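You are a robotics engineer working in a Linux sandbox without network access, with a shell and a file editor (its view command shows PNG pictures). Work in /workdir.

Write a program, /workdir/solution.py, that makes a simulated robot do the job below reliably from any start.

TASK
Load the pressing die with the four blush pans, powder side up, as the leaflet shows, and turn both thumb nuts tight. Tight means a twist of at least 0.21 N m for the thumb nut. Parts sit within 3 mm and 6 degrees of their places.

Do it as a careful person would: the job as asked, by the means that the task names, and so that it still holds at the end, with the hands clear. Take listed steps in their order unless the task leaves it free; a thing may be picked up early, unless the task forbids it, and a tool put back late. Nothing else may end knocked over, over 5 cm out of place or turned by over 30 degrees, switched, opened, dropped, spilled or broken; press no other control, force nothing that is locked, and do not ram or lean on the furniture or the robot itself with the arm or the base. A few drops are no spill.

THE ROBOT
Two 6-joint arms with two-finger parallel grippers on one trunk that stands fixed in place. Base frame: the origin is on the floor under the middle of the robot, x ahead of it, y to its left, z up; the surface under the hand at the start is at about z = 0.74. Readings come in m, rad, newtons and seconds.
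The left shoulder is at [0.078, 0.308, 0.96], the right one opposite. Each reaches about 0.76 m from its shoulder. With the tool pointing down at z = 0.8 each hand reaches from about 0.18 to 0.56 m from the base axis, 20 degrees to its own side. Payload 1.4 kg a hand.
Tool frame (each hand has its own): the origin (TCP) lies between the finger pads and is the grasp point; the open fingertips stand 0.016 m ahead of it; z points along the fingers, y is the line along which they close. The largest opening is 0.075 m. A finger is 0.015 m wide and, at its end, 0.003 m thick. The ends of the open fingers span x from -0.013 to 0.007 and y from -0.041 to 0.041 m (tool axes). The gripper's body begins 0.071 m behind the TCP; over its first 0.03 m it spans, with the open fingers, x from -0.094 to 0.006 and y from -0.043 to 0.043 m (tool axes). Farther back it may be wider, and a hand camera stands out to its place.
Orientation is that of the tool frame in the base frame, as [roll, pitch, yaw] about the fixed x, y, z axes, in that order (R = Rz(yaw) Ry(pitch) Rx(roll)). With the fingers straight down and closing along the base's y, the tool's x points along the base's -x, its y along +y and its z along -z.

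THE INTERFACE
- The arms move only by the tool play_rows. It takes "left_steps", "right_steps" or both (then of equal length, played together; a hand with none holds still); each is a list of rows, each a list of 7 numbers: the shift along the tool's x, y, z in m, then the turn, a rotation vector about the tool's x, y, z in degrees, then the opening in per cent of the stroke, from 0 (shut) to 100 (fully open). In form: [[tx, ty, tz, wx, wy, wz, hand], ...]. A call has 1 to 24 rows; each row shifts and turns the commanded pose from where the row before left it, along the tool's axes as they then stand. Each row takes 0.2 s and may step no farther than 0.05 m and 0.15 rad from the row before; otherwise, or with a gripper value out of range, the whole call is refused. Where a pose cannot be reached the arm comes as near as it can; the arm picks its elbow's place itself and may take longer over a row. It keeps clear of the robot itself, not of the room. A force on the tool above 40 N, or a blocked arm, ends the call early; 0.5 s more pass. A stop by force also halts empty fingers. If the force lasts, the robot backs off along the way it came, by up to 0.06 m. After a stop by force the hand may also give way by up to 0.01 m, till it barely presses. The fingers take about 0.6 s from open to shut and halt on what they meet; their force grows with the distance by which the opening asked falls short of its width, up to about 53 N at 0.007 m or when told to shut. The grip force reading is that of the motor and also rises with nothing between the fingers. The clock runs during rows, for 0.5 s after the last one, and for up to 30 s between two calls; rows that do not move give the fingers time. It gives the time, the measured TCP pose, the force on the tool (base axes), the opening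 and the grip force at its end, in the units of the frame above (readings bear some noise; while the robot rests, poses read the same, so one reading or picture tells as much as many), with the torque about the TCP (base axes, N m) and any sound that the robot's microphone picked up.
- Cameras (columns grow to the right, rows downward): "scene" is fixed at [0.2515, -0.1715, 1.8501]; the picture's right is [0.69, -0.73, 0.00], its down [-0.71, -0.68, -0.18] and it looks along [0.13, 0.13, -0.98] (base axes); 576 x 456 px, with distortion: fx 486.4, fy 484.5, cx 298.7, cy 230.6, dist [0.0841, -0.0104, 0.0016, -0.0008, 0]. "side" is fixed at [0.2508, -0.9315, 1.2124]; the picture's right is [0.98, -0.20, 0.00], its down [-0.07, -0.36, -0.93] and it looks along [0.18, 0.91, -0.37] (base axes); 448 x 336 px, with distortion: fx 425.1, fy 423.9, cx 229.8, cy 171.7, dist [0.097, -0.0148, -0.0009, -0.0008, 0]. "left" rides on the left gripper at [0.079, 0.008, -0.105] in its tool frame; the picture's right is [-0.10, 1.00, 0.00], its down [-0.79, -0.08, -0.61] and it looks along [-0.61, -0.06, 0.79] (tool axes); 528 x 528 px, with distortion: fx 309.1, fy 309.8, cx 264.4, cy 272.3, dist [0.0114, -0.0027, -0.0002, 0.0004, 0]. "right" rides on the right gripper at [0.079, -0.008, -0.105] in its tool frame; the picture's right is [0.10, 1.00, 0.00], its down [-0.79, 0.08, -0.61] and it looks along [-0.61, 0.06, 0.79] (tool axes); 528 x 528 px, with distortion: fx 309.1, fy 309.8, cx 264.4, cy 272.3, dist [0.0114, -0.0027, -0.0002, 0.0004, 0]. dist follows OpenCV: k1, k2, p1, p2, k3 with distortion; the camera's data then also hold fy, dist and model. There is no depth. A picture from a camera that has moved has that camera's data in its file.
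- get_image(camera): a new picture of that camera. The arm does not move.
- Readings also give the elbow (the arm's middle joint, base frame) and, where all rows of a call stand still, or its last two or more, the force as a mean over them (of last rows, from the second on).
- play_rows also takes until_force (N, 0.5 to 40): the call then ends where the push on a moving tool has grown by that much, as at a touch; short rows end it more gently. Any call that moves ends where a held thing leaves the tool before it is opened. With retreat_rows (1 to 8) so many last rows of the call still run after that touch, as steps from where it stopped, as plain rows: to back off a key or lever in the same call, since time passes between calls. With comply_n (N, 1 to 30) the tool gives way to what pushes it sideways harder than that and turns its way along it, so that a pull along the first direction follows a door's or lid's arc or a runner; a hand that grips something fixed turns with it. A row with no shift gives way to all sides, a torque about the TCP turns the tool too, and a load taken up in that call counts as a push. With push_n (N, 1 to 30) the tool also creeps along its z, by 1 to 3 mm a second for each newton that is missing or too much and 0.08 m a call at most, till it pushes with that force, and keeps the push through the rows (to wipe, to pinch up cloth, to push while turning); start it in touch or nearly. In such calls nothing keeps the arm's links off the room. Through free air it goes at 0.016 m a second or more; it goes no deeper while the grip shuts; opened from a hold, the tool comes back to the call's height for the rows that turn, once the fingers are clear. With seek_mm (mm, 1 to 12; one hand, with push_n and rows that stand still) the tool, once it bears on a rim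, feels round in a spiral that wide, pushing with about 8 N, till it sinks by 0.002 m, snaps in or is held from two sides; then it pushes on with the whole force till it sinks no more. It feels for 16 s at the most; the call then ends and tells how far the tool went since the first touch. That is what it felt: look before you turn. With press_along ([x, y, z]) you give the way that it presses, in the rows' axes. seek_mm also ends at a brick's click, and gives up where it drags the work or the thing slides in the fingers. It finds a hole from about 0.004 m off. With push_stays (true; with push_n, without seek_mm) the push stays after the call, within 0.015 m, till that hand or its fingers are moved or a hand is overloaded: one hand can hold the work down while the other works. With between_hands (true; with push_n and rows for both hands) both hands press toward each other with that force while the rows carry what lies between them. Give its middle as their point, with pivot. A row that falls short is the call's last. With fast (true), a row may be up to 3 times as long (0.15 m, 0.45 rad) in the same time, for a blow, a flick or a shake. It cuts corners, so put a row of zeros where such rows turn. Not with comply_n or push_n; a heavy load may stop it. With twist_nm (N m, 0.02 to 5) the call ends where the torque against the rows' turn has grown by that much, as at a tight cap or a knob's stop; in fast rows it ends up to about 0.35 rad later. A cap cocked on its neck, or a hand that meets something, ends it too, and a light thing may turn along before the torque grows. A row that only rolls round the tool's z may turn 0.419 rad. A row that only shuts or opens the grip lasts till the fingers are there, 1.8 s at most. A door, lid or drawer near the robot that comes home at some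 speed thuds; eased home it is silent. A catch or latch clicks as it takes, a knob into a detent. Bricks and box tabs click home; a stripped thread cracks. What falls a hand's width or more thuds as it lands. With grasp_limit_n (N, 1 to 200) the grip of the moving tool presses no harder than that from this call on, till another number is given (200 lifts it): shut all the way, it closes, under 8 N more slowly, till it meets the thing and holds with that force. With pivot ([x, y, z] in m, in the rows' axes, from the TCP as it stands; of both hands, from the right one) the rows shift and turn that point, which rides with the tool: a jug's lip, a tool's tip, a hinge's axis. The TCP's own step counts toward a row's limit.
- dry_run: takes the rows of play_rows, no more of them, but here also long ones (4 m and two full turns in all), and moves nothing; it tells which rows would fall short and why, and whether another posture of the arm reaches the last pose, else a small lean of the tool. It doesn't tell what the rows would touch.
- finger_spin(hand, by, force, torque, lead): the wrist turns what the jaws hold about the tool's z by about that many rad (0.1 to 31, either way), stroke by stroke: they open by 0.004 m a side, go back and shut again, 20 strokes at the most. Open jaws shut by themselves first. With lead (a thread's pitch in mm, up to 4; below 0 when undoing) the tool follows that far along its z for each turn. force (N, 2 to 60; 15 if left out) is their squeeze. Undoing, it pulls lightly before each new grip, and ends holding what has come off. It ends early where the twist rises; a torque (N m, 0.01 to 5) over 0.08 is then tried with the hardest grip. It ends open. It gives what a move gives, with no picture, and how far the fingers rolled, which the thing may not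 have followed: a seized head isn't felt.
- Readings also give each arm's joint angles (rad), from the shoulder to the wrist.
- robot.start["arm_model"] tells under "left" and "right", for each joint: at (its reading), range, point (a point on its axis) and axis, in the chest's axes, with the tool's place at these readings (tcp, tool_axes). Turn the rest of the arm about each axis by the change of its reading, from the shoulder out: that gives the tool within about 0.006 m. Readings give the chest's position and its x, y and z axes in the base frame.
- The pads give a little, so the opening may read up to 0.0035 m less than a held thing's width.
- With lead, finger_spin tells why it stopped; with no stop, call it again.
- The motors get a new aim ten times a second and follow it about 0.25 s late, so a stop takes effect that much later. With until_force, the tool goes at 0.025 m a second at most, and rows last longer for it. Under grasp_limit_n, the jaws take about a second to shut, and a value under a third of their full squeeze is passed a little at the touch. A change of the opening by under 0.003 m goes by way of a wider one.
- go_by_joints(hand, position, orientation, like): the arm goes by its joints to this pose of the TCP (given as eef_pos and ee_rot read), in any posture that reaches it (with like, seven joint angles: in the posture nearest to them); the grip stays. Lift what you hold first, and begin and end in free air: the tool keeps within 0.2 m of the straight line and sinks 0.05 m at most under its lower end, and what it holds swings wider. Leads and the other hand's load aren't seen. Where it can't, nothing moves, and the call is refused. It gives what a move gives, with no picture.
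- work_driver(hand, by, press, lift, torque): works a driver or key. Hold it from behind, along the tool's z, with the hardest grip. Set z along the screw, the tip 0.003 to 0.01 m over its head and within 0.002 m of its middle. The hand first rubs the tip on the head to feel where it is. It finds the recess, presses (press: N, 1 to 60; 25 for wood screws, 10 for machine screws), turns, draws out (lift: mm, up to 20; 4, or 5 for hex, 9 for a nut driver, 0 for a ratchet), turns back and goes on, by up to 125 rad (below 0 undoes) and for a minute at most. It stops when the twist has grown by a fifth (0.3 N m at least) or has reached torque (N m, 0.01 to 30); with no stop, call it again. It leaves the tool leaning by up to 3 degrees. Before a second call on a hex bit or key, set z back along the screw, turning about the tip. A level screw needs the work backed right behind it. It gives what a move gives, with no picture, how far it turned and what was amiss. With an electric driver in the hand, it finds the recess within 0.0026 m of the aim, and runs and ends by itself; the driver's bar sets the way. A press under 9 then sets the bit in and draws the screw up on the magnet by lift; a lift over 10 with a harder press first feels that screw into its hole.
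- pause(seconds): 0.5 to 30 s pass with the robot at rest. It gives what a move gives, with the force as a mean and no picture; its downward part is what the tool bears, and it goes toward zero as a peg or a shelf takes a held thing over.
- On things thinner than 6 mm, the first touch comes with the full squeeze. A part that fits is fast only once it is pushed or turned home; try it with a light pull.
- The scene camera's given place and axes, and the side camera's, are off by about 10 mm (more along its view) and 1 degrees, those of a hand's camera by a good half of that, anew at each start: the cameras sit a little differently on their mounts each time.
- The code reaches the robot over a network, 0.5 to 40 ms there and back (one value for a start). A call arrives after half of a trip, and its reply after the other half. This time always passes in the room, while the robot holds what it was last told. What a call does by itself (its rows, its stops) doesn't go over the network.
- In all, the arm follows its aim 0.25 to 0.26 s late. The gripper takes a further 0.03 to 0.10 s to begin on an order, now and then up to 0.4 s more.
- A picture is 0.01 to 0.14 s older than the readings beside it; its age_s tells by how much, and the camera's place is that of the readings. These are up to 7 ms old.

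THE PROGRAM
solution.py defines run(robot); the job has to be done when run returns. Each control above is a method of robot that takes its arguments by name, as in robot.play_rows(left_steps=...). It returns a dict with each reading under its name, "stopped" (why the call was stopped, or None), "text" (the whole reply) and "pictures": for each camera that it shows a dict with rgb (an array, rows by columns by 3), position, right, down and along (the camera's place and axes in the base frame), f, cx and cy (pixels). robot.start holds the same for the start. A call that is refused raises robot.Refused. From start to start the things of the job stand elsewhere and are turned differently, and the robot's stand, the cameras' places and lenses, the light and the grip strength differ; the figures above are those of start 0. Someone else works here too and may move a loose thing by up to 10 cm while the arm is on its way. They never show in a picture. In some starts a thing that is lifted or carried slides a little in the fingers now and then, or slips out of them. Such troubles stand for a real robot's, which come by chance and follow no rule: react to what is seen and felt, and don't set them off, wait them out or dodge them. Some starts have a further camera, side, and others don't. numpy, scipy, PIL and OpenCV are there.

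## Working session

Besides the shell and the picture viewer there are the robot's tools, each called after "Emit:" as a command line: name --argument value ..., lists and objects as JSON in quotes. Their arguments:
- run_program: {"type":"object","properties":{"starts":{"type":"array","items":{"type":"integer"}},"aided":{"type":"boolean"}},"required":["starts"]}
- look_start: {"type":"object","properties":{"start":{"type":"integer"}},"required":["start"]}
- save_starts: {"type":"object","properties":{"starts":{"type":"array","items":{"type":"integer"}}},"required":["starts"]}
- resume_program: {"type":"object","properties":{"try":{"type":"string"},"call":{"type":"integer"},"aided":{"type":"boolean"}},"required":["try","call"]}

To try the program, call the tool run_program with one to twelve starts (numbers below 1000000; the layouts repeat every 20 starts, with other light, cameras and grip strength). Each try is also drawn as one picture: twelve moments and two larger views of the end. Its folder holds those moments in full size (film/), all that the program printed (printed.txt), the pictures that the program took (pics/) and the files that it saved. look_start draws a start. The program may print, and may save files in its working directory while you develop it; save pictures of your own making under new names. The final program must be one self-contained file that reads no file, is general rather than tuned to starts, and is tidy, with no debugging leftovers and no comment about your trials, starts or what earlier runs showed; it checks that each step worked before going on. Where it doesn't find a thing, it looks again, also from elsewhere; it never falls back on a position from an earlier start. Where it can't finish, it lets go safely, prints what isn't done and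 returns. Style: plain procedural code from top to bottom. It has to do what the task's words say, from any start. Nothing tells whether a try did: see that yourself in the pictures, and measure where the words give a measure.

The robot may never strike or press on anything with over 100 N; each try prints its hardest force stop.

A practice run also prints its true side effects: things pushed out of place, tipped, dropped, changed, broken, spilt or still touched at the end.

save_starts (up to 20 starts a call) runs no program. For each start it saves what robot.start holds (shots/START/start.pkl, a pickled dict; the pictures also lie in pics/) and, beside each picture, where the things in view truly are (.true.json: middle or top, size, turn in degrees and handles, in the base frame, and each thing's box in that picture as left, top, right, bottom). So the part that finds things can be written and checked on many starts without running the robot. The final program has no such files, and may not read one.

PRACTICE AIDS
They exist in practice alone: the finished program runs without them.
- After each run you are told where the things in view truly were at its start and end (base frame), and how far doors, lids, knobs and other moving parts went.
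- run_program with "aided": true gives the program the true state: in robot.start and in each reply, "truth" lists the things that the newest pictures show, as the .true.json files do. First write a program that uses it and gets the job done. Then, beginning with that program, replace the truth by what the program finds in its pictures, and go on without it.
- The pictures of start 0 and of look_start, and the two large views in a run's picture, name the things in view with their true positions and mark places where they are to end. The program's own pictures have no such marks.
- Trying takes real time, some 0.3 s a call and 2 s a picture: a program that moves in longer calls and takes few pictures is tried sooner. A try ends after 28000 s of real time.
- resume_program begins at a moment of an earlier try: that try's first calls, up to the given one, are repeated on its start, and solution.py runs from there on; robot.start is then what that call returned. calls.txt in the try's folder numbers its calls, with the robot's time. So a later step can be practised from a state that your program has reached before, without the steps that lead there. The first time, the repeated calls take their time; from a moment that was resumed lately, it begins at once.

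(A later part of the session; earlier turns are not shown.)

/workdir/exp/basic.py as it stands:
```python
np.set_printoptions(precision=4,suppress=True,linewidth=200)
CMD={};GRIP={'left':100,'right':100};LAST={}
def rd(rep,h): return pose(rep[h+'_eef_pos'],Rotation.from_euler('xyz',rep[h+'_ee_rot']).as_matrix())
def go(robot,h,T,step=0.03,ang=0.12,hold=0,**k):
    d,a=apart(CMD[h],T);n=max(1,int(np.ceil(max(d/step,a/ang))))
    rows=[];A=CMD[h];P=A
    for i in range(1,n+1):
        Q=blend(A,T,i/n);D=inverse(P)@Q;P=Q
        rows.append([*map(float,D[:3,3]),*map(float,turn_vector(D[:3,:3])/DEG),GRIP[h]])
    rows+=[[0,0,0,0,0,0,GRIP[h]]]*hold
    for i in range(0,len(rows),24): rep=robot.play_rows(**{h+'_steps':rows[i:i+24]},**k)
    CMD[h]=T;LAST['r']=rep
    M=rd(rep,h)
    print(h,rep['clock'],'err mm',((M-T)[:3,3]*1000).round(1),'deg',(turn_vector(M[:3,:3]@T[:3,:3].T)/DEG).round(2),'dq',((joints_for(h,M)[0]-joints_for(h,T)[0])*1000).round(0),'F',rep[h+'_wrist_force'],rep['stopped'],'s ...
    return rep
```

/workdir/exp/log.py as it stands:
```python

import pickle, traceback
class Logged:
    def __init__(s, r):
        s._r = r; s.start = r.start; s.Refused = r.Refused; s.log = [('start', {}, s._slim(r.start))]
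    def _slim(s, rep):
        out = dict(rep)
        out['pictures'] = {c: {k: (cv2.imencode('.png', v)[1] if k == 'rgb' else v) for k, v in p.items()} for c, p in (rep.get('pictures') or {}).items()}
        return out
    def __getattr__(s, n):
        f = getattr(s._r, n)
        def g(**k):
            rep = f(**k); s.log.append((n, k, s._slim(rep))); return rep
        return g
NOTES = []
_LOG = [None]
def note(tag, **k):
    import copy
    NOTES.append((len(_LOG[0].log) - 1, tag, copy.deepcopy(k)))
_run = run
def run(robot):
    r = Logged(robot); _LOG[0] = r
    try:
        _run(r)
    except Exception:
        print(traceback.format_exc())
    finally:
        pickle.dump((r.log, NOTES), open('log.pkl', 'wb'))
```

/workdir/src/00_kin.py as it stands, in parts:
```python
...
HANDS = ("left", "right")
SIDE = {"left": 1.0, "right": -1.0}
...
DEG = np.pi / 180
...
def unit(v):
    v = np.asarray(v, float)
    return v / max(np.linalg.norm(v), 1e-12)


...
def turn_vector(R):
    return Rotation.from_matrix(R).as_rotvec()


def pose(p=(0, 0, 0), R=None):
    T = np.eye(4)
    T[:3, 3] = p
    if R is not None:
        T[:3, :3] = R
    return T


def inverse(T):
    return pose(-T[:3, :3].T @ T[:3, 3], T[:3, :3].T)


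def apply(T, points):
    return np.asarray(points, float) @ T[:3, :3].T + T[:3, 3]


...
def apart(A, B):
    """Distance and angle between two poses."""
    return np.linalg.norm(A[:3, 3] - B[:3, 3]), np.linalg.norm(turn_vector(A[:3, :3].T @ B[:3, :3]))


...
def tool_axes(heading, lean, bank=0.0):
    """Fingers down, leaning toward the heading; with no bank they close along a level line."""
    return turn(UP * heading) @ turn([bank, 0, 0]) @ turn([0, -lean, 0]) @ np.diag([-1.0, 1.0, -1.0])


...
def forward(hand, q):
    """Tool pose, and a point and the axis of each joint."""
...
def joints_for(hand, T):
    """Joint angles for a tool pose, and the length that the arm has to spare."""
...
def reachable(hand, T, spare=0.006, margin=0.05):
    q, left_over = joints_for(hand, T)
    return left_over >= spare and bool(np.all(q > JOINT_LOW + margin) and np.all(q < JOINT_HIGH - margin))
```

```bash
cd /workdir; ls runs/004_start2 runs/004_start2/pics | head -40; head -90 runs/004_start2/printed.txt | cut -c1-400; head -5 runs/004_start2/calls.txt | cut -c1-300
```

```text
runs/004_start2:
calls.txt
film
film.png
log.pkl
pics
printed.txt
solution.py

runs/004_start2/pics:
000_left.json
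000_left.png
000_right.json
000_right.png
000_scene.json
000_scene.png
000_side.json
000_side.png
007_scene.json
007_scene.png
009_left.json
009_left.png
070_left.json
070_left.png
072_left.json
072_left.png
left 0.8 err mm [-0.1  0.   0. ] deg [-0.    0.   -0.11] dq [ 0. -0.  0. -0. -0. -2.] F [-0.1, -0.3, -0.1] None spare 0.098
left 1.5 err mm [-0.1  0.   0. ] deg [-0.    0.   -0.11] dq [ 0. -0.  0. -0. -0. -2.] F [-0.5, 0.5, 0.0] None spare 0.098
left 2.2 err mm [-0.1  0.   0. ] deg [-0.    0.   -0.11] dq [ 0. -0.  0. -0. -0. -2.] F [0.2, -0.6, -0.2] None spare 0.098
1.0158905982971191 clock: 2.2
left_eef_pos: [0.3143, 0.1142, 0.9745]
left_ee_rot: [3.14, 0.002, 3.138]
left_wrist_force: [0.2, -0.6, -0.2]
left_mean force: [0.33, -0.27, -0.19]
left_wrist_torque: [0.01, 0.0, 0.03]
left_finger_gap: 0.075
left_gripper_force: 0.0
left_joint angles: [0.56, 0.305, 0.0, 1.496, 1.342, 1.574, 0.557]
left_elbow: [0.144, 0.2469, 1.2119]
right_eef_pos: [0.297, -0.1532, 1.0069]
right_ee_rot: [3.137, 0.002, -3.14]
right_wrist_force: [-0.2, -0.1, -0.6]
right_mean force: [-0.08, 0.07, 0.19]
right_wrist_torque: [-0.01, 0.01, -0.01]
right_finger_gap: 0.075
right_gripper_force: 0.0
right_joint angles: [0.48, 0.173, 0.0, 1.529, 1.436, 1.567, 0.476]
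right_elbow: [0.118, -0.2699, 1.2198]
left joints allow a turn about the tool's z of: [2.793, -1.396]
chest position: [0.0, 0.0003, 0.9602]
chest axes: [[1.0, 0.0, 0.0], [0.0, 1.0, 0.0], [0.0, 0.0, 1.0]] ['stopped', 'text', 'clock', 'left_eef_pos', 'left_ee_rot', 'left_wrist_force', 'left_mean force', 'left_wrist_torque', 'left_finger_gap', 'left_gripper_force', 'left_joint angles', 'left_elbow', 'right_eef_pos', 'right_ee_rot', 'right_wrist_force', 'right_mean force', 'right_wrist_torque', 'right_finger_gap', 'right_gripper_force', '
right 4.3 err mm [-1.5 -1.3  1.4] deg [-0.21 -0.    0.09] dq [-3. -6.  0.  5.  4. -5.] F [1.1, 0.7, 0.5] None spare 0.149
left 7.2 err mm [ 0.8 -0.3  0.4] deg [0.26 0.   0.21] dq [ 4.  0. -2. -0.  4.  7.] F [-0.5, -0.5, -0.2] None spare 0.125
0.8729898929595947 taken ['stopped', 'text', 'taken', 'truth', 'pictures']
left 10.6 err mm [-1.1 -0.7  1.6] deg [-0.03  0.15 -0.01] dq [ 2. -2. -4.  8. -1.  2.] F [0.3, -0.3, 0.2] None spare 0.068
left 11.3 err mm [-1.1 -0.1  0.5] deg [-0.03  0.15 -0.01] dq [ 1. -2.  1.  3. -1.  1.] F [-1.3, 0.6, -0.1] None spare 0.067
left 12.0 err mm [-0.9 -0.1  0.7] deg [-0.07  0.05 -0.01] dq [ 0. -4.  3.  1. -1.  1.] F [-1.6, 0.5, 0.1] None spare 0.066
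left 12.8 err mm [ 0.  -0.5  1. ] deg [-0.15 -0.17  0.05] dq [ 1. -3.  3. -3. -1.  2.] F [-1.2, 0.5, -0.8] None spare 0.065
left 13.5 err mm [ 0.1 -1.   1.3] deg [-0.19 -0.28  0.05] dq [ 1. -4.  4. -5. -0.  3.] F [-1.1, 0.1, -0.2] None spare 0.064
left 14.2 err mm [ 0.6 -1.7  1.2] deg [-0.19 -0.28  0.05] dq [ 2. -1. -1. -3.  0.  4.] F [-1.8, -0.1, -0.1] None spare 0.063
left 14.9 err mm [-0.1 -0.7  1.1] deg [-0.19 -0.28  0.16] dq [ 1. -6.  6. -6.  1.  4.] F [-0.5, 0.5, 0.8] None spare 0.063
left 15.7 err mm [ 0.4 -0.9  0.9] deg [-0.15 -0.17  0.16] dq [ 1. -1. -1. -2.  0.  4.] F [0.6, -0.4, 0.5] None spare 0.063
left 16.4 err mm [ 0.4 -0.5 -0.3] deg [-0.07  0.05  0.16] dq [ 0.  3. -4.  1.  0.  3.] F [2.3, -0.5, -0.3] None spare 0.064
left 17.1 err mm [ 0.2 -0.4 -0.2] deg [-0.07  0.05  0.05] dq [ 0.  2. -2.  1. -1.  1.] F [1.6, -0.9, -0.3] None spare 0.065
left 17.8 err mm [ 0.  0. -1.] deg [-0.05  0.1   0.05] dq [-0.  2.  1. -1. -1.  1.] F [0.7, -0.9, -0.3] None spare 0.066
left 18.6 err mm [-0.3 -0.3 -0.7] deg [-0.01  0.21 -0.01] dq [ 0.  3. -3.  3. -1.  1.] F [1.0, -0.5, -0.1] None spare 0.067
left 19.3 err mm [ 0.1  0.2 -1. ] deg [-0.01  0.21  0.05] dq [-1.  4. -3.  3. -1.  0.] F [1.2, -0.3, 0.5] None spare 0.068
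left 20.0 err mm [-0.7  0.4 -1.1] deg [-0.01  0.21 -0.01] dq [-1.  0.  3. -0. -2. -0.] F [0.6, -0.3, 1.2] None spare 0.069
left 20.7 err mm [-0.5  0.4 -0.8] deg [-0.01  0.21 -0.01] dq [-1.  1.  1.  2. -2. -0.] F [2.4, -0.7, 0.9] None spare 0.069
left 21.4 err mm [-0.7  0.1 -0.6] deg [-0.01  0.21  0.05] dq [-0.  1.  1.  2. -1.  1.] F [2.2, -1.7, 0.6] None spare 0.070
left 22.2 err mm [-0.4  0.5 -0.9] deg [-0.01  0.21  0.05] dq [-1.  1.  1.  1. -2.  0.] F [1.1, -0.3, -0.9] None spare 0.071
left 22.9 err mm [ 0.6 -0.2  0.1] deg [-0.25 -0.13  0.11] dq [-1. -1.  2. -5. -2.  2.] F [-1.9, 0.3, 0.0] None spare 0.068
left 23.6 err mm [ 0.6 -1.3  0.3] deg [-0.25 -0.13  0.11] dq [ 1.  1. -1. -3. -2.  4.] F [-1.4, 0.2, 0.6] None spare 0.068
left 24.3 err mm [ 0.5 -0.3 -0.2] deg [-0.11 -0.06  0.27] dq [ 0.  1. -0. -2.  1.  5.] F [1.4, -0.4, -0.2] None spare 0.068
left 25.1 err mm [ 0.8 -0.5 -0.5] deg [-0.11 -0.06  0.39] dq [ 0.  3. -2. -2.  2.  7.] F [0.4, 0.0, 0.7] None spare 0.069
left 25.8 err mm [-0.1  0.2 -1.2] deg [-0.03  0.15  0.33] dq [-0.  2.  0. -0.  1.  5.] F [1.9, -0.1, -0.4] None spare 0.069
left 26.5 err mm [-0.1 -0.8 -1.4] deg [-0.03  0.15  0.33] dq [ 2.  4. -1. -0.  2.  7.] F [0.8, -0.5, 0.0] None spare 0.069
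left 27.2 err mm [-0.2  0.1 -1.6] deg [-0.03  0.15  0.33] dq [-0.  2.  2. -2.  1.  6.] F [1.2, 0.2, 0.3] None spare 0.070
left 27.9 err mm [ 0.3  0.6 -1.2] deg [-0.07  0.05  0.28] dq [-2.  1.  3. -4.  0.  3.] F [-0.4, -0.1, 1.7] None spare 0.069
left 28.7 err mm [0.8 0.2 0.1] deg [-0.09 -0.19  0.3 ] dq [-1. -1.  2. -5.  2.  4.] F [1.2, -0.6, -0.4] None spare 0.069
left 29.4 err mm [ 0.   0.8 -0.3] deg [-0.11 -0.06  0.16] dq [-2. -3.  6. -5. -1.  1.] F [2.1, -1.0, 0.6] None spare 0.069
left 30.1 err mm [0.5 0.8 0.2] deg [-0.05 -0.2   0.09] dq [-2. -3.  5. -6.  0. -0.] F [-1.2, 0.6, -0.6] None spare 0.068
left 30.9 err mm [-0.1  0.5 -0.1] deg [-0.11 -0.06 -0.01] dq [-1. -3.  5. -4. -2. -1.] F [-2.9, 1.1, -0.4] None spare 0.068
left 31.7 err mm [0.6 0.6 0.5] deg [-0.15 -0.17 -0.01] dq [-2. -2.  3. -4. -2. -2.] F [-1.3, 0.8, -0.5] None spare 0.068
left 32.4 err mm [ 0.6  0.2 -0.1] deg [-0.15 -0.17 -0.01] dq [-1. -2.  4. -6. -2. -1.] F [-2.2, 1.2, -1.0] None spare 0.067
left 33.1 err mm [0.2 0.1 0.4] deg [-0.25 -0.13 -0.06] dq [-2. -3.  5. -5. -4. -1.] F [0.1, 0.4, -0.8] None spare 0.067
left 33.9 err mm [ 0.7 -0.1  1. ] deg [-0.27 -0.19 -0.06] dq [-2. -2.  1. -3. -4. -1.] F [-1.6, 0.2, 0.3] None spare 0.067
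left 34.6 err mm [ 0.9 -0.5  0.5] deg [-0.27 -0.19 -0.06] dq [-1. -1.  0. -4. -4. -0.] F [-1.6, 1.4, -0.2] None spare 0.066
left 35.3 err mm [ 0.4 -1.3 -0.3] deg [-0.17  0.08  0.11] dq [ 1.  4. -6.  2. -2.  4.] F [0.8, 0.3, 0.1] None spare 0.068
left 36.0 err mm [ 0.7 -0.2 -1.1] deg [-0.17  0.08  0.23] dq [-1.  4. -2. -1. -2.  4.] F [0.0, 0.1, -0.8] None spare 0.067
left 36.8 err mm [ 0.2 -0.1 -0.8] deg [-0.17  0.08  0.23] dq [-1.  2.  0. -2. -2.  4.] F [-2.1, -0.3, 0.2] None spare 0.067
left 37.6 err mm [ 0.3 -0.2 -1.4] deg [-0.21 -0.03  0.23] dq [-1.  1.  5. -7. -2.  4.] F [0.1, -0.4, -0.5] None spare 0.067
left 38.3 err mm [ 0.6 -0.2 -0.9] deg [-0.21 -0.03  0.23] dq [-1.  1.  2. -5. -2.  4.] F [0.4, 0.1, -0.4] None spare 0.066
left 39.0 err mm [ 0.3  0.1 -1.1] deg [-0.17  0.08  0.23] dq [-1.  2.  1. -3. -2.  4.] F [-1.8, 0.6, -0.5] None spare 0.066
left 39.7 err mm [ 0.2 -0.1 -1.4] deg [-0.17  0.08  0.23] dq [-1.  2.  2. -4. -2.  4.] F [-0.4, 0.7, -0.9] None spare 0.065
left 40.6 err mm [-0.7 -0.1 -0.8] deg [-0.19  0.03  0.11] dq [-0. -3.  8. -6. -2.  3.] F [-0.9, 1.1, -0.2] None spare 0.066
left 41.3 err mm [-1.1 -0.1 -0.4] deg [-0.15  0.14  0.11] dq [-0. -3.  6. -2. -2.  3.] F [1.0, -0.8, 1.0] None spare 0.066
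left 42.0 err mm [-1.1 -0.1 -0.4] deg [-0.15  0.14  0.11] dq [-0. -3.  6. -2. -2.  3.] F [0.4, -1.0, 0.1] None spare 0.067
left 42.7 err mm [-1.   0.   0.2] deg [-0.15  0.14  0.11] dq [-0. -3.  4.  0. -2.  3.] F [-0.8, 0.0, -1.0] None spare 0.067
left 43.4 err mm [-0.5  0.   0.9] deg [-0.16 -0.04  0.25] dq [-0. -4.  4. -1. -0.  5.] F [-0.1, 1.1, 0.6] None spare 0.067
left 44.2 err mm [-1.  -0.3  0.4] deg [-0.19  0.03  0.11] dq [ 0. -5.  6. -2. -2.  3.] F [-0.7, -0.6, 0.3] None spare 0.068
left 44.9 err mm [-1.3 -0.2  1. ] deg [-0.19  0.03  0.11] dq [ 0. -6.  6. -1. -2.  3.] F [-0.1, 0.6, 0.7] None spare 0.068
left 45.6 err mm [-1.4  0.1  0.5] deg [-0.15  0.14  0.11] dq [-0. -5.  6.  0. -2.  3.] F [0.3, -0.2, 0.3] None spare 0.069
left 46.4 err mm [-0.9  0.   1.2] deg [-0.17  0.08  0.11] dq [-0. -4.  2.  2. -2.  3.] F [-0.2, 0.7, 0.4] None spare 0.069
left 47.1 err mm [-1.5  0.8  0.2] deg [-0.05  0.1   0.28] dq [-1. -6.  9. -1.  0.  4.] F [0.8, -1.6, 0.4] None spare 0.069
left 47.8 err mm [0.2 0.2 0.3] deg [-0.25 -0.13  0.23] dq [-1. -3.  5. -6. -2.  4.] F [-1.9, 1.1, -0.5] None spare 0.068
left 49.9 err mm [ 0.1 -0.1  0.8] deg [ 0.19  0.1  -0.15] dq [-0. -0. -4.  6. -1. -4.] F [0.1, 0.0, 0.4] None spare 0.124
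left 51.5 err mm [ 0.7 -0.5  2.3] deg [ 0.07  0.06 -0.32] dq [-1. -2. -7. 11. -7. -2.] F [0.8, -0.8, 2.3] None spare 0.111
left 53.6 err mm [ 0.9  0.  -1.3] deg [ 0.08 -0.19  0.02] dq [ 0.  1.  4. -9.  2. -0.] F [0.5, 0.0, 0.1] None spare 0.101
left 55.0 err mm [ 0.9 -0.9  0.3] deg [ 0.08 -0.42  0.14] dq [  3.  -4.   7. -11.   4.   4.] F [-1.5, -0.9, -0.7] None spare 0.061
left 55.7 err mm [0.5 0.8 0.2] deg [ 0.08 -0.42  0.14] dq [ -1.  -6.  12. -13.   2.   1.] F [-2.4, 0.3, -0.9] None spare 0.044
left 56.4 err mm [1.5 1.  0.7] deg [ 0.08 -0.42  0.25] dq [-1. -1.  1. -8.  3.  2.] F [-2.9, -0.5, 0.0] None spare 0.035
left 57.1 err mm [0.4 0.2 0.4] deg [ 0.08 -0.42  0.14] dq [  0.  -8.  15. -14.   3.   2.] F [-1.8, -0.4, 0.1] None spare 0.026
left 57.9 err mm [0.9 0.6 0.4] deg [ 0.08 -0.42  0.14] dq [ -1.  -6.  11. -13.   2.   1.] F [-2.8, 0.1, -0.3] None spare 0.022
left 58.6 err mm [0.9 0.9 1. ] deg [ 0.08 -0.42  0.14] dq [ -1.  -5.   8. -10.   2.   0.] F [-2.6, 0.5, -1.3] None spare 0.017
left 59.3 err mm [0.4 1.3 0.8] deg [ 0.08 -0.42  0.25] dq [ -2. -11.  19. -16.   3.   2.] F [-3.2, -0.3, -0.6] None spare 0.013
1 0.8 s play_rows
2 1.5 s play_rows
3 2.2 s play_rows
4 4.3 s play_rows
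5 7.2 s play_rows
```

```bash
cd /workdir; cat > mont.py <<'E'
import sys,cv2,numpy as np
# mont.py out cols scale files...
out,cols,sc=sys.argv[1],int(sys.argv[2]),float(sys.argv[3])
ims=[cv2.resize(cv2.imread(f),None,fx=sc,fy=sc,interpolation=cv2.INTER_CUBIC if sc>1 else cv2.INTER_AREA) for f in sys.argv[4:]]
H=max(i.shape[0] for i in ims);W=max(i.shape[1] for i in ims)
rows=(len(ims)+cols-1)//cols;M=np.zeros((rows*H,cols*W,3),np.uint8)
for k,i in enumerate(ims):
    cv2.putText(i,sys.argv[4+k].split('/')[-1][:-4],(3,14),0,.5,(0,255,255),1)
    M[k//cols*H:k//cols*H+i.shape[0],k%cols*W:k%cols*W+i.shape[1]]=i
cv2.imwrite(out,M)
E
R=runs/004_start2/pics; python3 mont.py tmp/a.png 2 1.7 $R/009_left.png $R/072_left.png; ls runs/004_start2/film
```

```text
00_0s.png
01_7s.png
02_7s.png
03_18s.png
04_23s.png
05_28s.png
06_33s.png
07_38s.png
08_43s.png
09_55s.png
10_60s.png
11_63s.png
```

View /workdir/tmp/a.png

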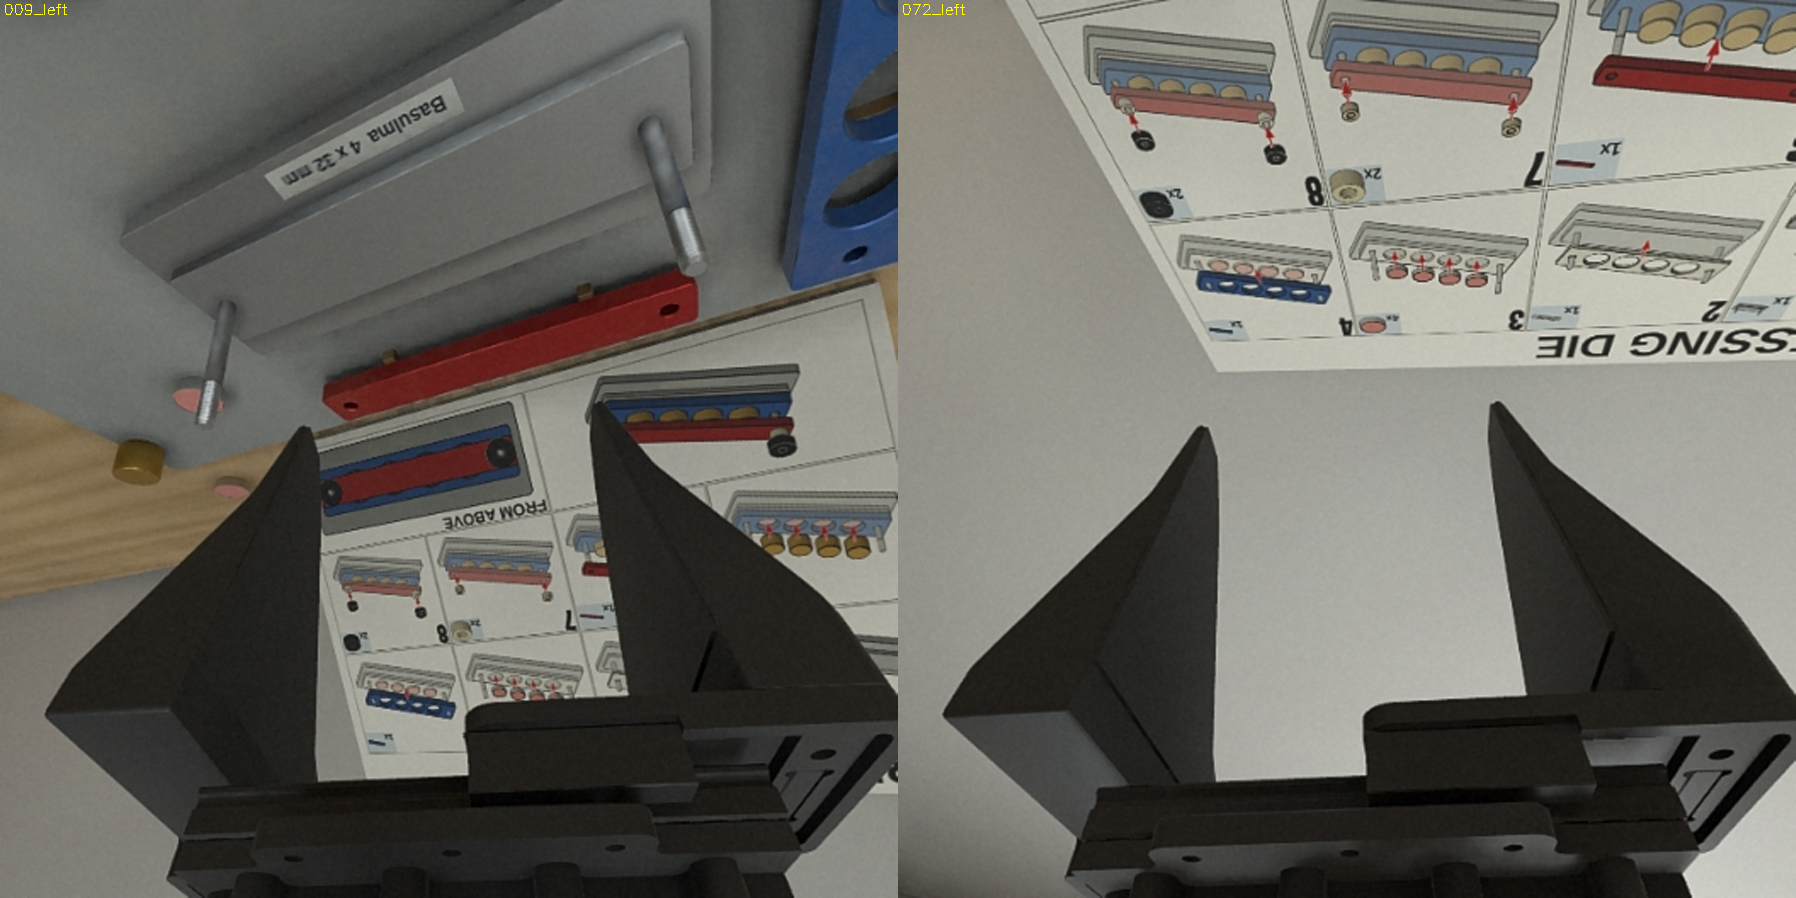

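View /workdir/runs/004_start2/film.png

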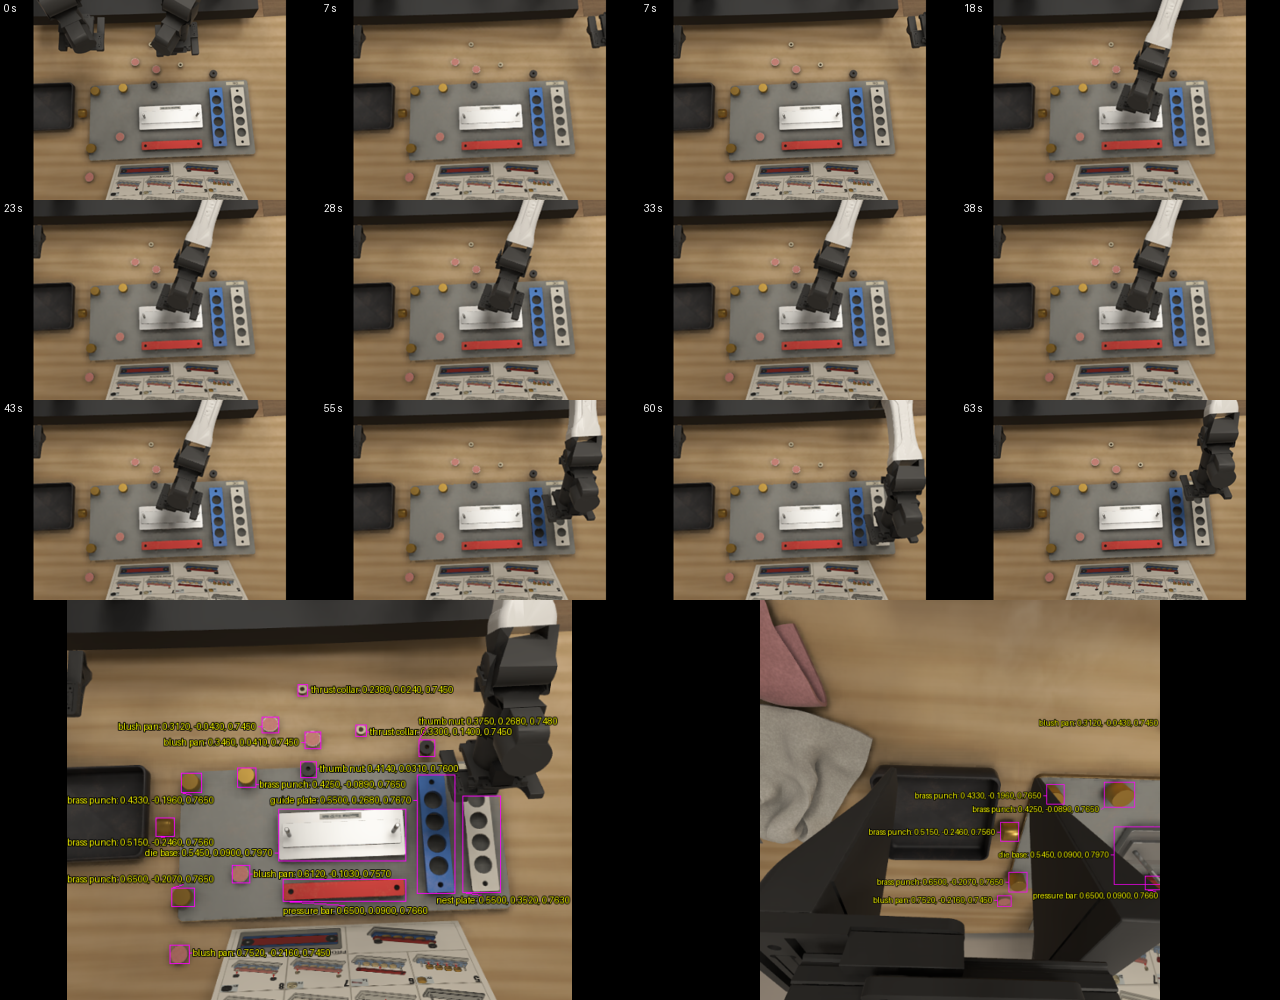

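```bash
cd /workdir; cat >> exp/basic.py <<'E'
def goj(robot,h,T,hold=2,**k):
    q0,q1=joints_for(h,CMD[h])[0],joints_for(h,T)[0]
    n=1
    while True:
        Ts=[CMD[h]]+[forward(h,q0+(q1-q0)*(1-np.cos(np.pi*i/n))/2)[0] for i in range(1,n+1)]
        if all(apart(a,b)[0]<0.045 and apart(a,b)[1]<0.14 for a,b in zip(Ts,Ts[1:])): break
        n+=1
    rows=[]
    for P,Q in zip(Ts,Ts[1:]):
        D=inverse(P)@Q;rows.append([*map(float,D[:3,3]),*map(float,turn_vector(D[:3,:3])/DEG),GRIP[h]])
    rows+=[[0,0,0,0,0,0,GRIP[h]]]*hold
    for i in range(0,len(rows),24): rep=robot.play_rows(**{h+'_steps':rows[i:i+24]},**k)
    CMD[h]=T=Ts[-1];LAST['r']=rep
    M=rd(rep,h);note('cmd',h=h,T=T)
    print(h,rep['clock'],'err mm',((M-T)[:3,3]*1000).round(1),'deg',(turn_vector(M[:3,:3]@T[:3,:3].T)/DEG).round(2),'dq',((joints_for(h,M)[0]-joints_for(h,T)[0])*1000).round(0),'F',rep[h+'_wrist_force'],rep['stopped'],'spare %.3f'%joints_for(h,T)[1])
    return rep
E
cat > exp/e2.py <<'E'
PTS=np.array([[0,0,.016],[.1,0,-.1],[-.094,.05,-.071],[-.094,-.05,-.071],[0,.045,.016],[0,-.045,.016]])
def safe(T):
    P=apply(T,PTS); return P[:,2].min()>0.875 and P[:,0].max()<0.70
def run(robot):
    for h in HANDS: CMD[h]=rd(robot.start,h)
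    y0=[t for t in robot.start['truth'] if t['name']=='pressure bar'][0]['centre'][1]
    park={h:pose([0.25,0.5*SIDE[h],0.98],tool_axes(SIDE[h]*40*DEG,0)) for h in HANDS}
    for h in HANDS: goj(robot,h,park[h])
    robot.get_image(camera='scene')
    rng=np.random.default_rng(1)
    for h in HANDS:
        n=0
        while n<32:
            T=pose(rng.uniform([.3,-.35,.89],[.62,.45,1.03]),tool_axes(rng.uniform(-110,110)*DEG,rng.uniform(-35,40)*DEG,rng.uniform(-25,25)*DEG))
            if not(reachable(h,T) and safe(T)): continue
            c=apply(T,[.079,0,-.105]);a=T[:3,:3]@unit([-.4,0,.9]);p=c+a*(0.76-c[2])/a[2]
            if abs(p[0]-.56)>.07 or abs(p[1]-y0-.04*SIDE[h])>.13: continue
            q0,q1=joints_for(h,CMD[h])[0],joints_for(h,T)[0]
            if not all(safe(forward(h,q0+s*(q1-q0))[0]) for s in np.linspace(0,1,12)): continue
            goj(robot,h,T);robot.get_image(camera=h);n+=1
            if n==5:
                for j in (0,4,5):
                    for sg in (1,-1):
                        q=q1.copy();q[j]+=sg*0.045
                        goj(robot,h,forward(h,q)[0]);goj(robot,h,T);robot.get_image(camera=h)
        goj(robot,h,pose([0.5,0.35*SIDE[h],1.05],tool_axes(20*DEG*SIDE[h],75*DEG)))
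        for g in (100,70,45,25,0):
            GRIP[h]=g;goj(robot,h,CMD[h],hold=6);robot.get_image(camera=h)
        GRIP[h]=100
        goj(robot,h,park[h])
E
cat src/00_kin.py exp/basic.py exp/e2.py exp/log.py > solution.py; python3 -c "
import pickle
l,n=pickle.load(open('runs/004_start2/log.pkl','rb'))
print(l[0][2]['truth'][:2]); print(l[7][2]['taken'])"
```

```text
[{'name': 'nest plate', 'centre': [0.55, 0.352, 0.763], 'size': [0.224, 0.05, 0.006], 'yaw': 0.0, 'tilt': 0, 'foot_top_z': [0.76, 0.766]}, {'name': 'guide plate', 'centre': [0.55, 0.268, 0.767], 'size': [0.224, 0.05, 0.014], 'yaw': 0.0, 'tilt': 0, 'foot_top_z': [0.76, 0.774]}]
Traceback (most recent call last):
  File "<string>", line 4, in <module>
    print(l[0][2]['truth'][:2]); print(l[7][2]['taken'])
                                       ~~~~~~~^^^^^^^^^
KeyError: 'taken'
```

Emit:
run_program --starts '[2,20,25]' --aided true

```text
start 2: the program ran to its end; ended at 339 s after 205 calls; force stops 0; side effects: none; picture: runs/005_start2/film.png
truly, at the start (base frame, m): nest plate middle [0.55, 0.352, 0.763], turned 0.0 degrees; guide plate middle [0.55, 0.268, 0.767], turned 0.0 degrees; pressure bar middle [0.65, 0.09, 0.766], turned -90.0 degrees; blush pan middle [0.752, -0.216, 0.745], turned 113.0 degrees; brass punch middle [0.65, -0.207, 0.765], turned 180.0 degrees; blush pan middle [0.346, 0.041, 0.745], turned 113.0 degrees; brass punch middle [0.433, -0.196, 0.765], turned -147.0 degrees; blush pan middle [0.312, -0.043, 0.745], turned -14.0 degrees; brass punch middle [0.425, -0.089, 0.765], turned -112.0 degrees; blush pan middle [0.612, -0.103, 0.757], turned 45.0 degrees; brass punch middle [0.515, -0.246, 0.756], turned 1.0 degrees; thrust collar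 middle [0.238, 0.024, 0.745], turned -7.0 degrees; thrust collar middle [0.33, 0.14, 0.745], turned 43.0 degrees; thumb nut middle [0.414, 0.031, 0.76], turned 57.0 degrees; thumb nut middle [0.375, 0.268, 0.748], turned -169.0 degrees; die base middle [0.545, 0.09, 0.797], turned -90.0 degrees
truly, at the end (base frame, m): nest plate middle [0.55, 0.352, 0.763], turned 0.0 degrees; guide plate middle [0.55, 0.268, 0.767], turned 0.0 degrees; pressure bar middle [0.65, 0.09, 0.766], turned -90.0 degrees; blush pan middle [0.752, -0.216, 0.745], turned 113.0 degrees; brass punch middle [0.65, -0.207, 0.765], turned 180.0 degrees; blush pan middle [0.346, 0.041, 0.745], turned 113.0 degrees; brass punch middle [0.433, -0.196, 0.765], turned -147.0 degrees; blush pan middle [0.312, -0.043, 0.745], turned -14.0 degrees; brass punch middle [0.425, -0.089, 0.765], turned -112.0 degrees; blush pan middle [0.612, -0.103, 0.757], turned 45.0 degrees; brass punch middle [0.515, -0.246, 0.756], turned 1.0 degrees; thrust collar middle [0.238, 0.024, 0.745], turned -7.0 degrees; thrust collar middle [0.33, 0.14, 0.745], turned 43.0 degrees; thumb nut middle [0.414, 0.031, 0.76], turned 57.0 degrees; thumb nut middle [0.375, 0.268, 0.748], turned -169.0 degrees; pink face cloth middle [0.256, -0.615, 0.761], its own corners [[0.233, -0.526, 0.743], [0.288, -0.619, 0.743], [0.258, -0.723, 0.743], [0.162, -0.572, 0.743]], 33% lying open
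 0.  -0.5] deg [-0.12 -0.02  0.14] dq [ 0. -2.  4. -1.  2. -3.] F [-0.4, -0.3, 0.3] None spare 0.109
right 276.5 err mm [-1.7  0.1 -0.1] deg [ 0.09 -0.07  0.02] dq [  0. -12.  21. -11.  -1.   0.] F [1.0, 0.3, 1.0] None spare 0.027
right 284.0 err mm [-1.4  0.7 -0.6] deg [ 0.11  0.19 -0.02] dq [ 2. -2.  5. -1. -2.  3.] F [-1.8, -0.9, 0.6] None spare 0.108
right 287.1 err mm [-2.3  0.5 -1.1] deg [-0.14  0.41  0.18] dq [ 3. -0.  1.  6. -1.  1.] F [0.9, 0.1, -0.4] None spare 0.219
right 290.5 err mm [-1.1  0.   0.5] deg [ 0.06 -0.26  0.49] dq [  1.  -9.  15. -11.  -1.  -8.] F [-0.8, -0.8, -0.1] None spare 0.049
right 293.9 err mm [-0.7 -0.1 -0.5] deg [-0.1  -0.16  0.02] dq [ 1. -6. 12. -8.  2.  0.] F [-0.4, 1.2, 0.1] None spare 0.035
right 297.6 err mm [-0.8  0.9  1. ] deg [ 0.15  0.14 -0.13] dq [  1.   4. -11.   7.  -3.   4.] F [-0.9, -0.9, -0.8] None spare 0.009
right 302.8 err mm [-1.7  0.7 -0.6] deg [-0.27  0.3  -0.41] dq [ 4. -4.  9. -4.  6. 11.] F [1.0, -0.4, -0.7] None spare 0.044
right 307.4 err mm [-2.  -0.5 -1.5] deg [0.1  0.36 0.37] dq [-1. -4.  9. -3. -8. -4.] F [0.8, 0.5, 0.3] None spare 0.137
right 309.5 err mm [-2.  -0.1  0. ] deg [ 0.08 -0.39  0.04] dq [  4. -13.  19. -13.   4.   2.] F [-1.0, -1.2, -1.0] None spare 0.076
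right 312.7 err mm [-1.8 -0.5 -0.6] deg [ 0.14  0.26 -0.15] dq [ 0. -5.  9. -1. -3.  5.] F [-0.7, -0.8, -0.4] None spare 0.082
right 315.7 err mm [ 0.7  0.6 -0.8] deg [-0.08 -0.16 -0.03] dq [ 2.  1.  2. -5.  3.  2.] F [0.6, 0.1, -0.8] None spare 0.068
right 317.8 err mm [-0.7 -1.1  0.1] deg [ 0.04  0.1  -0.05] dq [-2. -4.  4.  0. -2. -0.] F [0.2, -0.1, 0.6] None spare 0.120
right 323.9 err mm [-1.2  0.  -2.3] deg [-0.28  0.4   0.16] dq [ 0. -1.  6.  0. -1. -6.] F [0.5, 0.5, -0.3] None spare 0.230
right 325.8 err mm [-1.2  0.  -2.3] deg [-0.28  0.4   0.16] dq [ 0. -1.  6.  0. -1. -6.] F [1.2, 0.0, 0.3] None spare 0.230
right 328.0 err mm [-1.5 -0.3 -2.3] deg [0.03 0.23 0.11] dq [-2. -3.  9. -2. -4. -1.] F [0.3, -0.5, 0.0] None spare 0.230
right 330.1 err mm [-1.4 -0.3 -2.1] deg [0.   0.3  0.06] dq [-2. -2.  6.  1. -3. -1.] F [0.2, 0.5, 0.2] None spare 0.230
right 332.3 err mm [-1.3  0.  -1.5] deg [ 0.01 -0.    0.12] dq [-1. -4. 10. -6. -3. -1.] F [0.3, 0.4, 0.7] None spare 0.230
right 334.4 err mm [-1.3  0.  -1.7] deg [-0.02  0.01 -0.  ] dq [ 0. -3. 10. -6.  0. -0.] F [-0.1, -0.2, -0.2] None spare 0.230
right 338.6 err mm [-0.9 -0.2 -0.2] deg [-0.32  0.12 -0.08] dq [ 0. -4.  5. -4.  5.  2.] F [-1.0, -0.5, -0.4] None spare 0.119

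start 20: the program ran to its end; ended at 320 s after 201 calls; force stops 0; side effects: none; picture: runs/005_start20/film.png
truly, at the start (base frame, m): nest plate middle [0.55, 0.202, 0.763], turned 0.0 degrees; guide plate middle [0.55, 0.118, 0.767], turned 0.0 degrees; pressure bar middle [0.65, -0.06, 0.766], turned -90.0 degrees; blush pan middle [0.317, -0.073, 0.745], turned -164.0 degrees; brass punch middle [0.386, -0.012, 0.753], turned 53.0 degrees; blush pan middle [0.506, -0.334, 0.757], turned -163.0 degrees; brass punch middle [0.449, -0.313, 0.765], turned -162.0 degrees; blush pan middle [0.281, -0.226, 0.745], turned -68.0 degrees; brass punch middle [0.457, -0.065, 0.765], turned 121.0 degrees; blush pan middle [0.293, -0.167, 0.745], turned -76.0 degrees; brass punch middle [0.64, -0.399, 0.756], turned -178.0 degrees; thrust collar middle [0.327, 0.062, 0.745], turned 31.0 degrees; thrust collar middle [0.668, -0.216, 0.757], turned -33.0 degrees; thumb nut middle [0.533, -0.281, 0.76], turned -18.0 degrees; thumb nut middle [0.463, -0.173, 0.76], turned -154.0 degrees; die base middle [0.545, -0.06, 0.797], turned -90.0 degrees
truly, at the end (base frame, m): nest plate middle [0.55, 0.202, 0.763], turned 0.0 degrees; guide plate middle [0.55, 0.118, 0.767], turned 0.0 degrees; pressure bar middle [0.65, -0.06, 0.766], turned -90.0 degrees; blush pan middle [0.317, -0.073, 0.745], turned -164.0 degrees; brass punch middle [0.386, -0.012, 0.753], turned 53.0 degrees; blush pan middle [0.506, -0.334, 0.757], turned -163.0 degrees; brass punch middle [0.449, -0.313, 0.765], turned -162.0 degrees; blush pan middle [0.281, -0.226, 0.745], turned -68.0 degrees; brass punch middle [0.457, -0.065, 0.765], turned 121.0 degrees; blush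 pan middle [0.293, -0.167, 0.745], turned -76.0 degrees; brass punch middle [0.64, -0.399, 0.756], turned -178.0 degrees; thrust collar middle [0.327, 0.062, 0.745], turned 31.0 degrees; thrust collar middle [0.668, -0.216, 0.757], turned -33.0 degrees; thumb nut middle [0.533, -0.281, 0.76], turned -18.0 degrees; thumb nut middle [0.463, -0.173, 0.76], turned -154.0 degrees; pink face cloth middle [0.256, -0.765, 0.761], its own corners [[0.233, -0.676, 0.743], [0.288, -0.769, 0.743], [0.258, -0.873, 0.743], [0.162, -0.722, 0.743]], 33% lying open
rr mm [-2.4  0.4  0.9] deg [-0.29  0.08 -0.32] dq [  1. -14.  14.  -6.   5.   9.] F [0.6, -0.8, -0.6] None spare 0.109
right 259.1 err mm [-2.1  0.   0.6] deg [ 0.02 -0.21  0.2 ] dq [  1. -13.  20.  -9.  -0.  -3.] F [0.0, 0.3, -0.5] None spare 0.027
right 266.7 err mm [-0.1 -1.1  0. ] deg [ 0.21  0.11 -0.39] dq [-3. -1.  2. -1. -2.  5.] F [0.5, 0.3, 0.1] None spare 0.108
right 269.1 err mm [ 1.8 -1.1  0.5] deg [ 0.09 -0.21  0.1 ] dq [ -3.   5. -10.   2.  -3.  -5.] F [0.1, -0.4, -0.4] None spare 0.041
right 271.8 err mm [-1.3 -0.3 -1. ] deg [-0.34  0.11  0.26] dq [ 2. -0.  2.  2.  2. -5.] F [0.1, 0.1, 0.3] None spare 0.219
right 276.4 err mm [0.2 0.2 0.7] deg [-0.08 -0.3   0.  ] dq [ 1. -4.  4. -5.  2.  0.] F [0.0, 0.3, -1.3] None spare 0.062
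right 278.9 err mm [ 0.1 -0.6  0. ] deg [ 0.37 -0.   -0.01] dq [-3. -5. 10. -9. -6. -1.] F [-1.0, -1.2, -0.7] None spare 0.049
right 282.3 err mm [ 0.4 -0.4 -1. ] deg [-0.21 -0.17  0.02] dq [ 0. -1.  3. -4.  4. -1.] F [-1.2, 0.7, 0.2] None spare 0.035
right 288.3 err mm [-0.6  0.2 -0.3] deg [-0.14  0.22 -0.07] dq [ 1. -1.  1.  2.  4.  2.] F [-0.2, -0.6, 0.3] None spare 0.152
right 291.3 err mm [ 0.   1.2 -0.4] deg [0.19 0.1  0.35] dq [-0.  2. -1. -3. -6. -4.] F [0.5, -0.6, -0.4] None spare 0.137
right 295.8 err mm [-0.3 -1.   0.7] deg [-0.22 -0.19 -0.  ] dq [-1. -4.  3. -1.  4. -2.] F [-1.1, 0.2, -0.3] None spare 0.045
right 298.0 err mm [-0.2 -0.2 -0. ] deg [0.29 0.21 0.08] dq [-3.  2. -3.  4. -7. -2.] F [0.5, -0.1, -0.8] None spare 0.080
right 299.7 err mm [0.2 0.1 1.6] deg [ 0.01 -0.13 -0.07] dq [ 0. -2. -2.  2. -0.  1.] F [-1.5, -0.3, -0.8] None spare 0.036
right 304.9 err mm [-0.7 -0.6 -1.1] deg [ 0.33  0.12 -0.15] dq [-2. -1.  2.  3. -1.  6.] F [1.3, -0.1, -0.1] None spare 0.230
right 306.8 err mm [-0.7 -0.6 -1.2] deg [ 0.3   0.13 -0.26] dq [-1. -0.  2.  3.  2.  6.] F [0.8, 0.8, 0.0] None spare 0.230
right 308.9 err mm [-0.9 -0.7 -0.4] deg [ 0.22 -0.2  -0.15] dq [-2. -4.  7. -5. -1.  4.] F [0.2, -0.8, 0.9] None spare 0.230
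right 311.1 err mm [-1.1 -1.2  0. ] deg [-0.03 -0.11 -0.18] dq [-2. -4.  5. -3.  1. -0.] F [0.0, -0.6, -1.0] None spare 0.230
right 313.2 err mm [-1.1 -1.1  0. ] deg [-0.03 -0.11 -0.18] dq [-2. -4.  5. -3.  1. -0.] F [0.5, 1.1, 0.2] None spare 0.230
right 315.4 err mm [-1.1 -1.  -0.1] deg [-0.03 -0.11 -0.18] dq [-2. -4.  6. -4.  2. -0.] F [0.0, 0.0, 0.9] None spare 0.230
right 319.5 err mm [-1.4 -1.1  0.8] deg [-0.22 -0.12 -0.2 ] dq [-5. -4.  1. -1.  1. -2.] F [-1.6, 0.6, 0.4] None spare 0.119

start 25: the program ran to its end; ended at 319 s after 199 calls; force stops 0; side effects: none; picture: runs/005_start25/film.png
truly, at the start (base frame, m): nest plate middle [0.55, 0.402, 0.763], turned 0.0 degrees; guide plate middle [0.55, 0.318, 0.767], turned 0.0 degrees; pressure bar middle [0.65, 0.14, 0.766], turned -90.0 degrees; blush pan middle [0.27, -0.005, 0.745], turned 173.0 degrees; brass punch middle [0.446, 0.182, 0.765], turned -152.0 degrees; blush pan middle [0.315, 0.073, 0.745], turned -18.0 degrees; brass punch middle [0.7, -0.198, 0.756], turned 12.0 degrees; blush pan middle [0.312, -0.097, 0.745], turned 34.0 degrees; brass punch middle [0.681, -0.016, 0.765], turned 2.0 degrees; blush pan middle [0.568, -0.18, 0.752], turned -179.0 degrees; brass punch middle [0.445, 0.01, 0.765], turned 74.0 degrees; thrust collar middle [0.331, 0.013, 0.745], turned -88.0 degrees; thrust collar middle [0.295, 0.263, 0.745], turned -10.0 degrees; thumb nut middle [0.393, 0.125, 0.751], turned 67.0 degrees; thumb nut middle [0.442, -0.18, 0.754], turned -179.0 degrees; die base middle [0.545, 0.14, 0.797], turned -90.0 degrees
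truly, at the end (base frame, m): nest plate middle [0.55, 0.402, 0.763], turned 0.0 degrees; guide plate middle [0.55, 0.318, 0.767], turned 0.0 degrees; pressure bar middle [0.65, 0.14, 0.766], turned -90.0 degrees; blush pan middle [0.27, -0.005, 0.745], turned 173.0 degrees; brass punch middle [0.446, 0.182, 0.765], turned -152.0 degrees; blush pan middle [0.315, 0.073, 0.745], turned -18.0 degrees; brass punch middle [0.7, -0.198, 0.756], turned 12.0 degrees; blush pan middle [0.312, -0.097, 0.745], turned 34.0 degrees; brass punch middle [0.681, -0.016, 0.765], turned 2.0 degrees; blush pan middle [0.568, -0.18, 0.752], turned -179.0 degrees; brass punch middle [0.445, 0.01, 0.765], turned 74.0 degrees; thrust collar middle [0.331, 0.013, 0.745], turned -88.0 degrees; thrust collar middle [0.295, 0.263, 0.745], turned -10.0 degrees; thumb nut middle [0.393, 0.125, 0.751], turned 67.0 degrees; thumb nut middle [0.442, -0.18, 0.754], turned -179.0 degrees; pink face cloth middle [0.256, -0.565, 0.761], its own corners [[0.233, -0.476, 0.743], [0.288, -0.569, 0.743], [0.258, -0.673, 0.743], [0.162, -0.522, 0.743]], 33% lying open
6.1 err mm [-1.  -0.2 -0.4] deg [-0.08  0.15 -0.19] dq [ 1. -4.  8. -4.  2.  4.] F [1.4, 0.3, 0.5] None spare 0.044
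right 261.2 err mm [-0.7  1.  -0.6] deg [0.11 0.12 0.52] dq [ 1.  2. -0. -2. -5. -7.] F [1.4, 0.4, 0.7] None spare 0.076
right 264.4 err mm [-1.2  1.3 -0.2] deg [ 0.21  0.1  -0.15] dq [ 3. -0.  1. -1. -1.  7.] F [1.1, 1.3, 0.6] None spare 0.082
right 268.1 err mm [-0.8 -0.6  0.2] deg [ 0.06 -0.13 -0.3 ] dq [ 1. -4.  6. -3.  3.  5.] F [1.1, -0.1, -0.1] None spare 0.120
right 270.5 err mm [-0.1 -0.6  1.3] deg [-0.06 -0.22 -0.11] dq [-1. -6.  6. -4.  2.  1.] F [-1.7, -0.5, -0.4] None spare 0.024
right 273.8 err mm [ 0.8  1.6 -2.2] deg [-0.01  0.33  0.21] dq [ -1.  11. -12.   3.  -6.  -2.] F [-1.1, -1.0, 0.3] None spare 0.048
right 276.6 err mm [1.1 1.  0.6] deg [-0.39 -0.38 -0.08] dq [ 7.  5. -5. -1. 12.  3.] F [0.9, 0.1, -0.6] None spare 0.172
right 280.1 err mm [-1.4  0.2  0.1] deg [ 0.26 -0.17 -0.14] dq [  1. -14.  25. -17.  -1.   4.] F [-1.5, -0.6, 0.4] None spare 0.027
right 288.4 err mm [-1.2  0.8 -0.3] deg [-0.3  -0.26  0.21] dq [ 4. -7. 12. -6.  6. -2.] F [-0.9, 0.8, -1.1] None spare 0.013
right 293.2 err mm [-2.3  1.3 -0.4] deg [ 0.18  0.28 -0.32] dq [ 4. -2.  4.  1.  0. 11.] F [1.4, 0.9, 1.0] None spare 0.099
right 295.1 err mm [0.4 1.4 1.4] deg [ 0.26 -0.3   0.12] dq [ 2. -3. -1. -4.  0. -1.] F [-2.6, -3.0, -0.7] None spare 0.013
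right 297.8 err mm [ 0.4 -1.1 -1.6] deg [-0.33  0.15 -0.2 ] dq [-2.  5. -1.  2.  3.  0.] F [0.2, 0.5, -0.6] None spare 0.188
right 300.8 err mm [-0.3  0.1 -0.6] deg [-0.47 -0.19  0.02] dq [ 5.  1. -1.  1. 10. -1.] F [0.0, 0.7, 0.1] None spare 0.224
right 304.3 err mm [-0.6  0.4 -1.5] deg [ 0.09 -0.03  0.28] dq [-1. -2.  8. -7. -6. -0.] F [0.5, 0.1, -0.6] None spare 0.230
right 306.2 err mm [-0.7  0.4 -1.5] deg [ 0.09 -0.03  0.28] dq [-1. -2.  8. -7. -6. -0.] F [1.1, -0.1, -0.3] None spare 0.230
right 308.4 err mm [-0.5 -0.1 -0.7] deg [ 0.09 -0.03 -0.12] dq [ 0. -1.  4. -3.  2.  2.] F [-0.3, -0.4, -0.4] None spare 0.230
right 310.5 err mm [-0.5  0.  -0.7] deg [ 0.09 -0.03 -0.07] dq [ 0. -1.  4. -3.  1.  2.] F [0.6, 0.2, 0.3] None spare 0.230
right 312.7 err mm [-0.9 -0.9 -0.8] deg [ 0.13  0.07 -0.12] dq [-3. -2.  3.  1. -1.  2.] F [1.6, -0.1, 0.0] None spare 0.230
right 314.8 err mm [-0.8 -0.7 -0.8] deg [ 0.09 -0.03 -0.12] dq [-2. -2.  5. -3. -0.  2.] F [-0.1, 0.4, 0.1] None spare 0.230
right 318.9 err mm [-0.2  0.1  2.3] deg [-0.14 -0.03 -0.31] dq [-0. -3. -6.  7.  1.  5.] F [0.0, 1.1, -0.2] None spare 0.119
```

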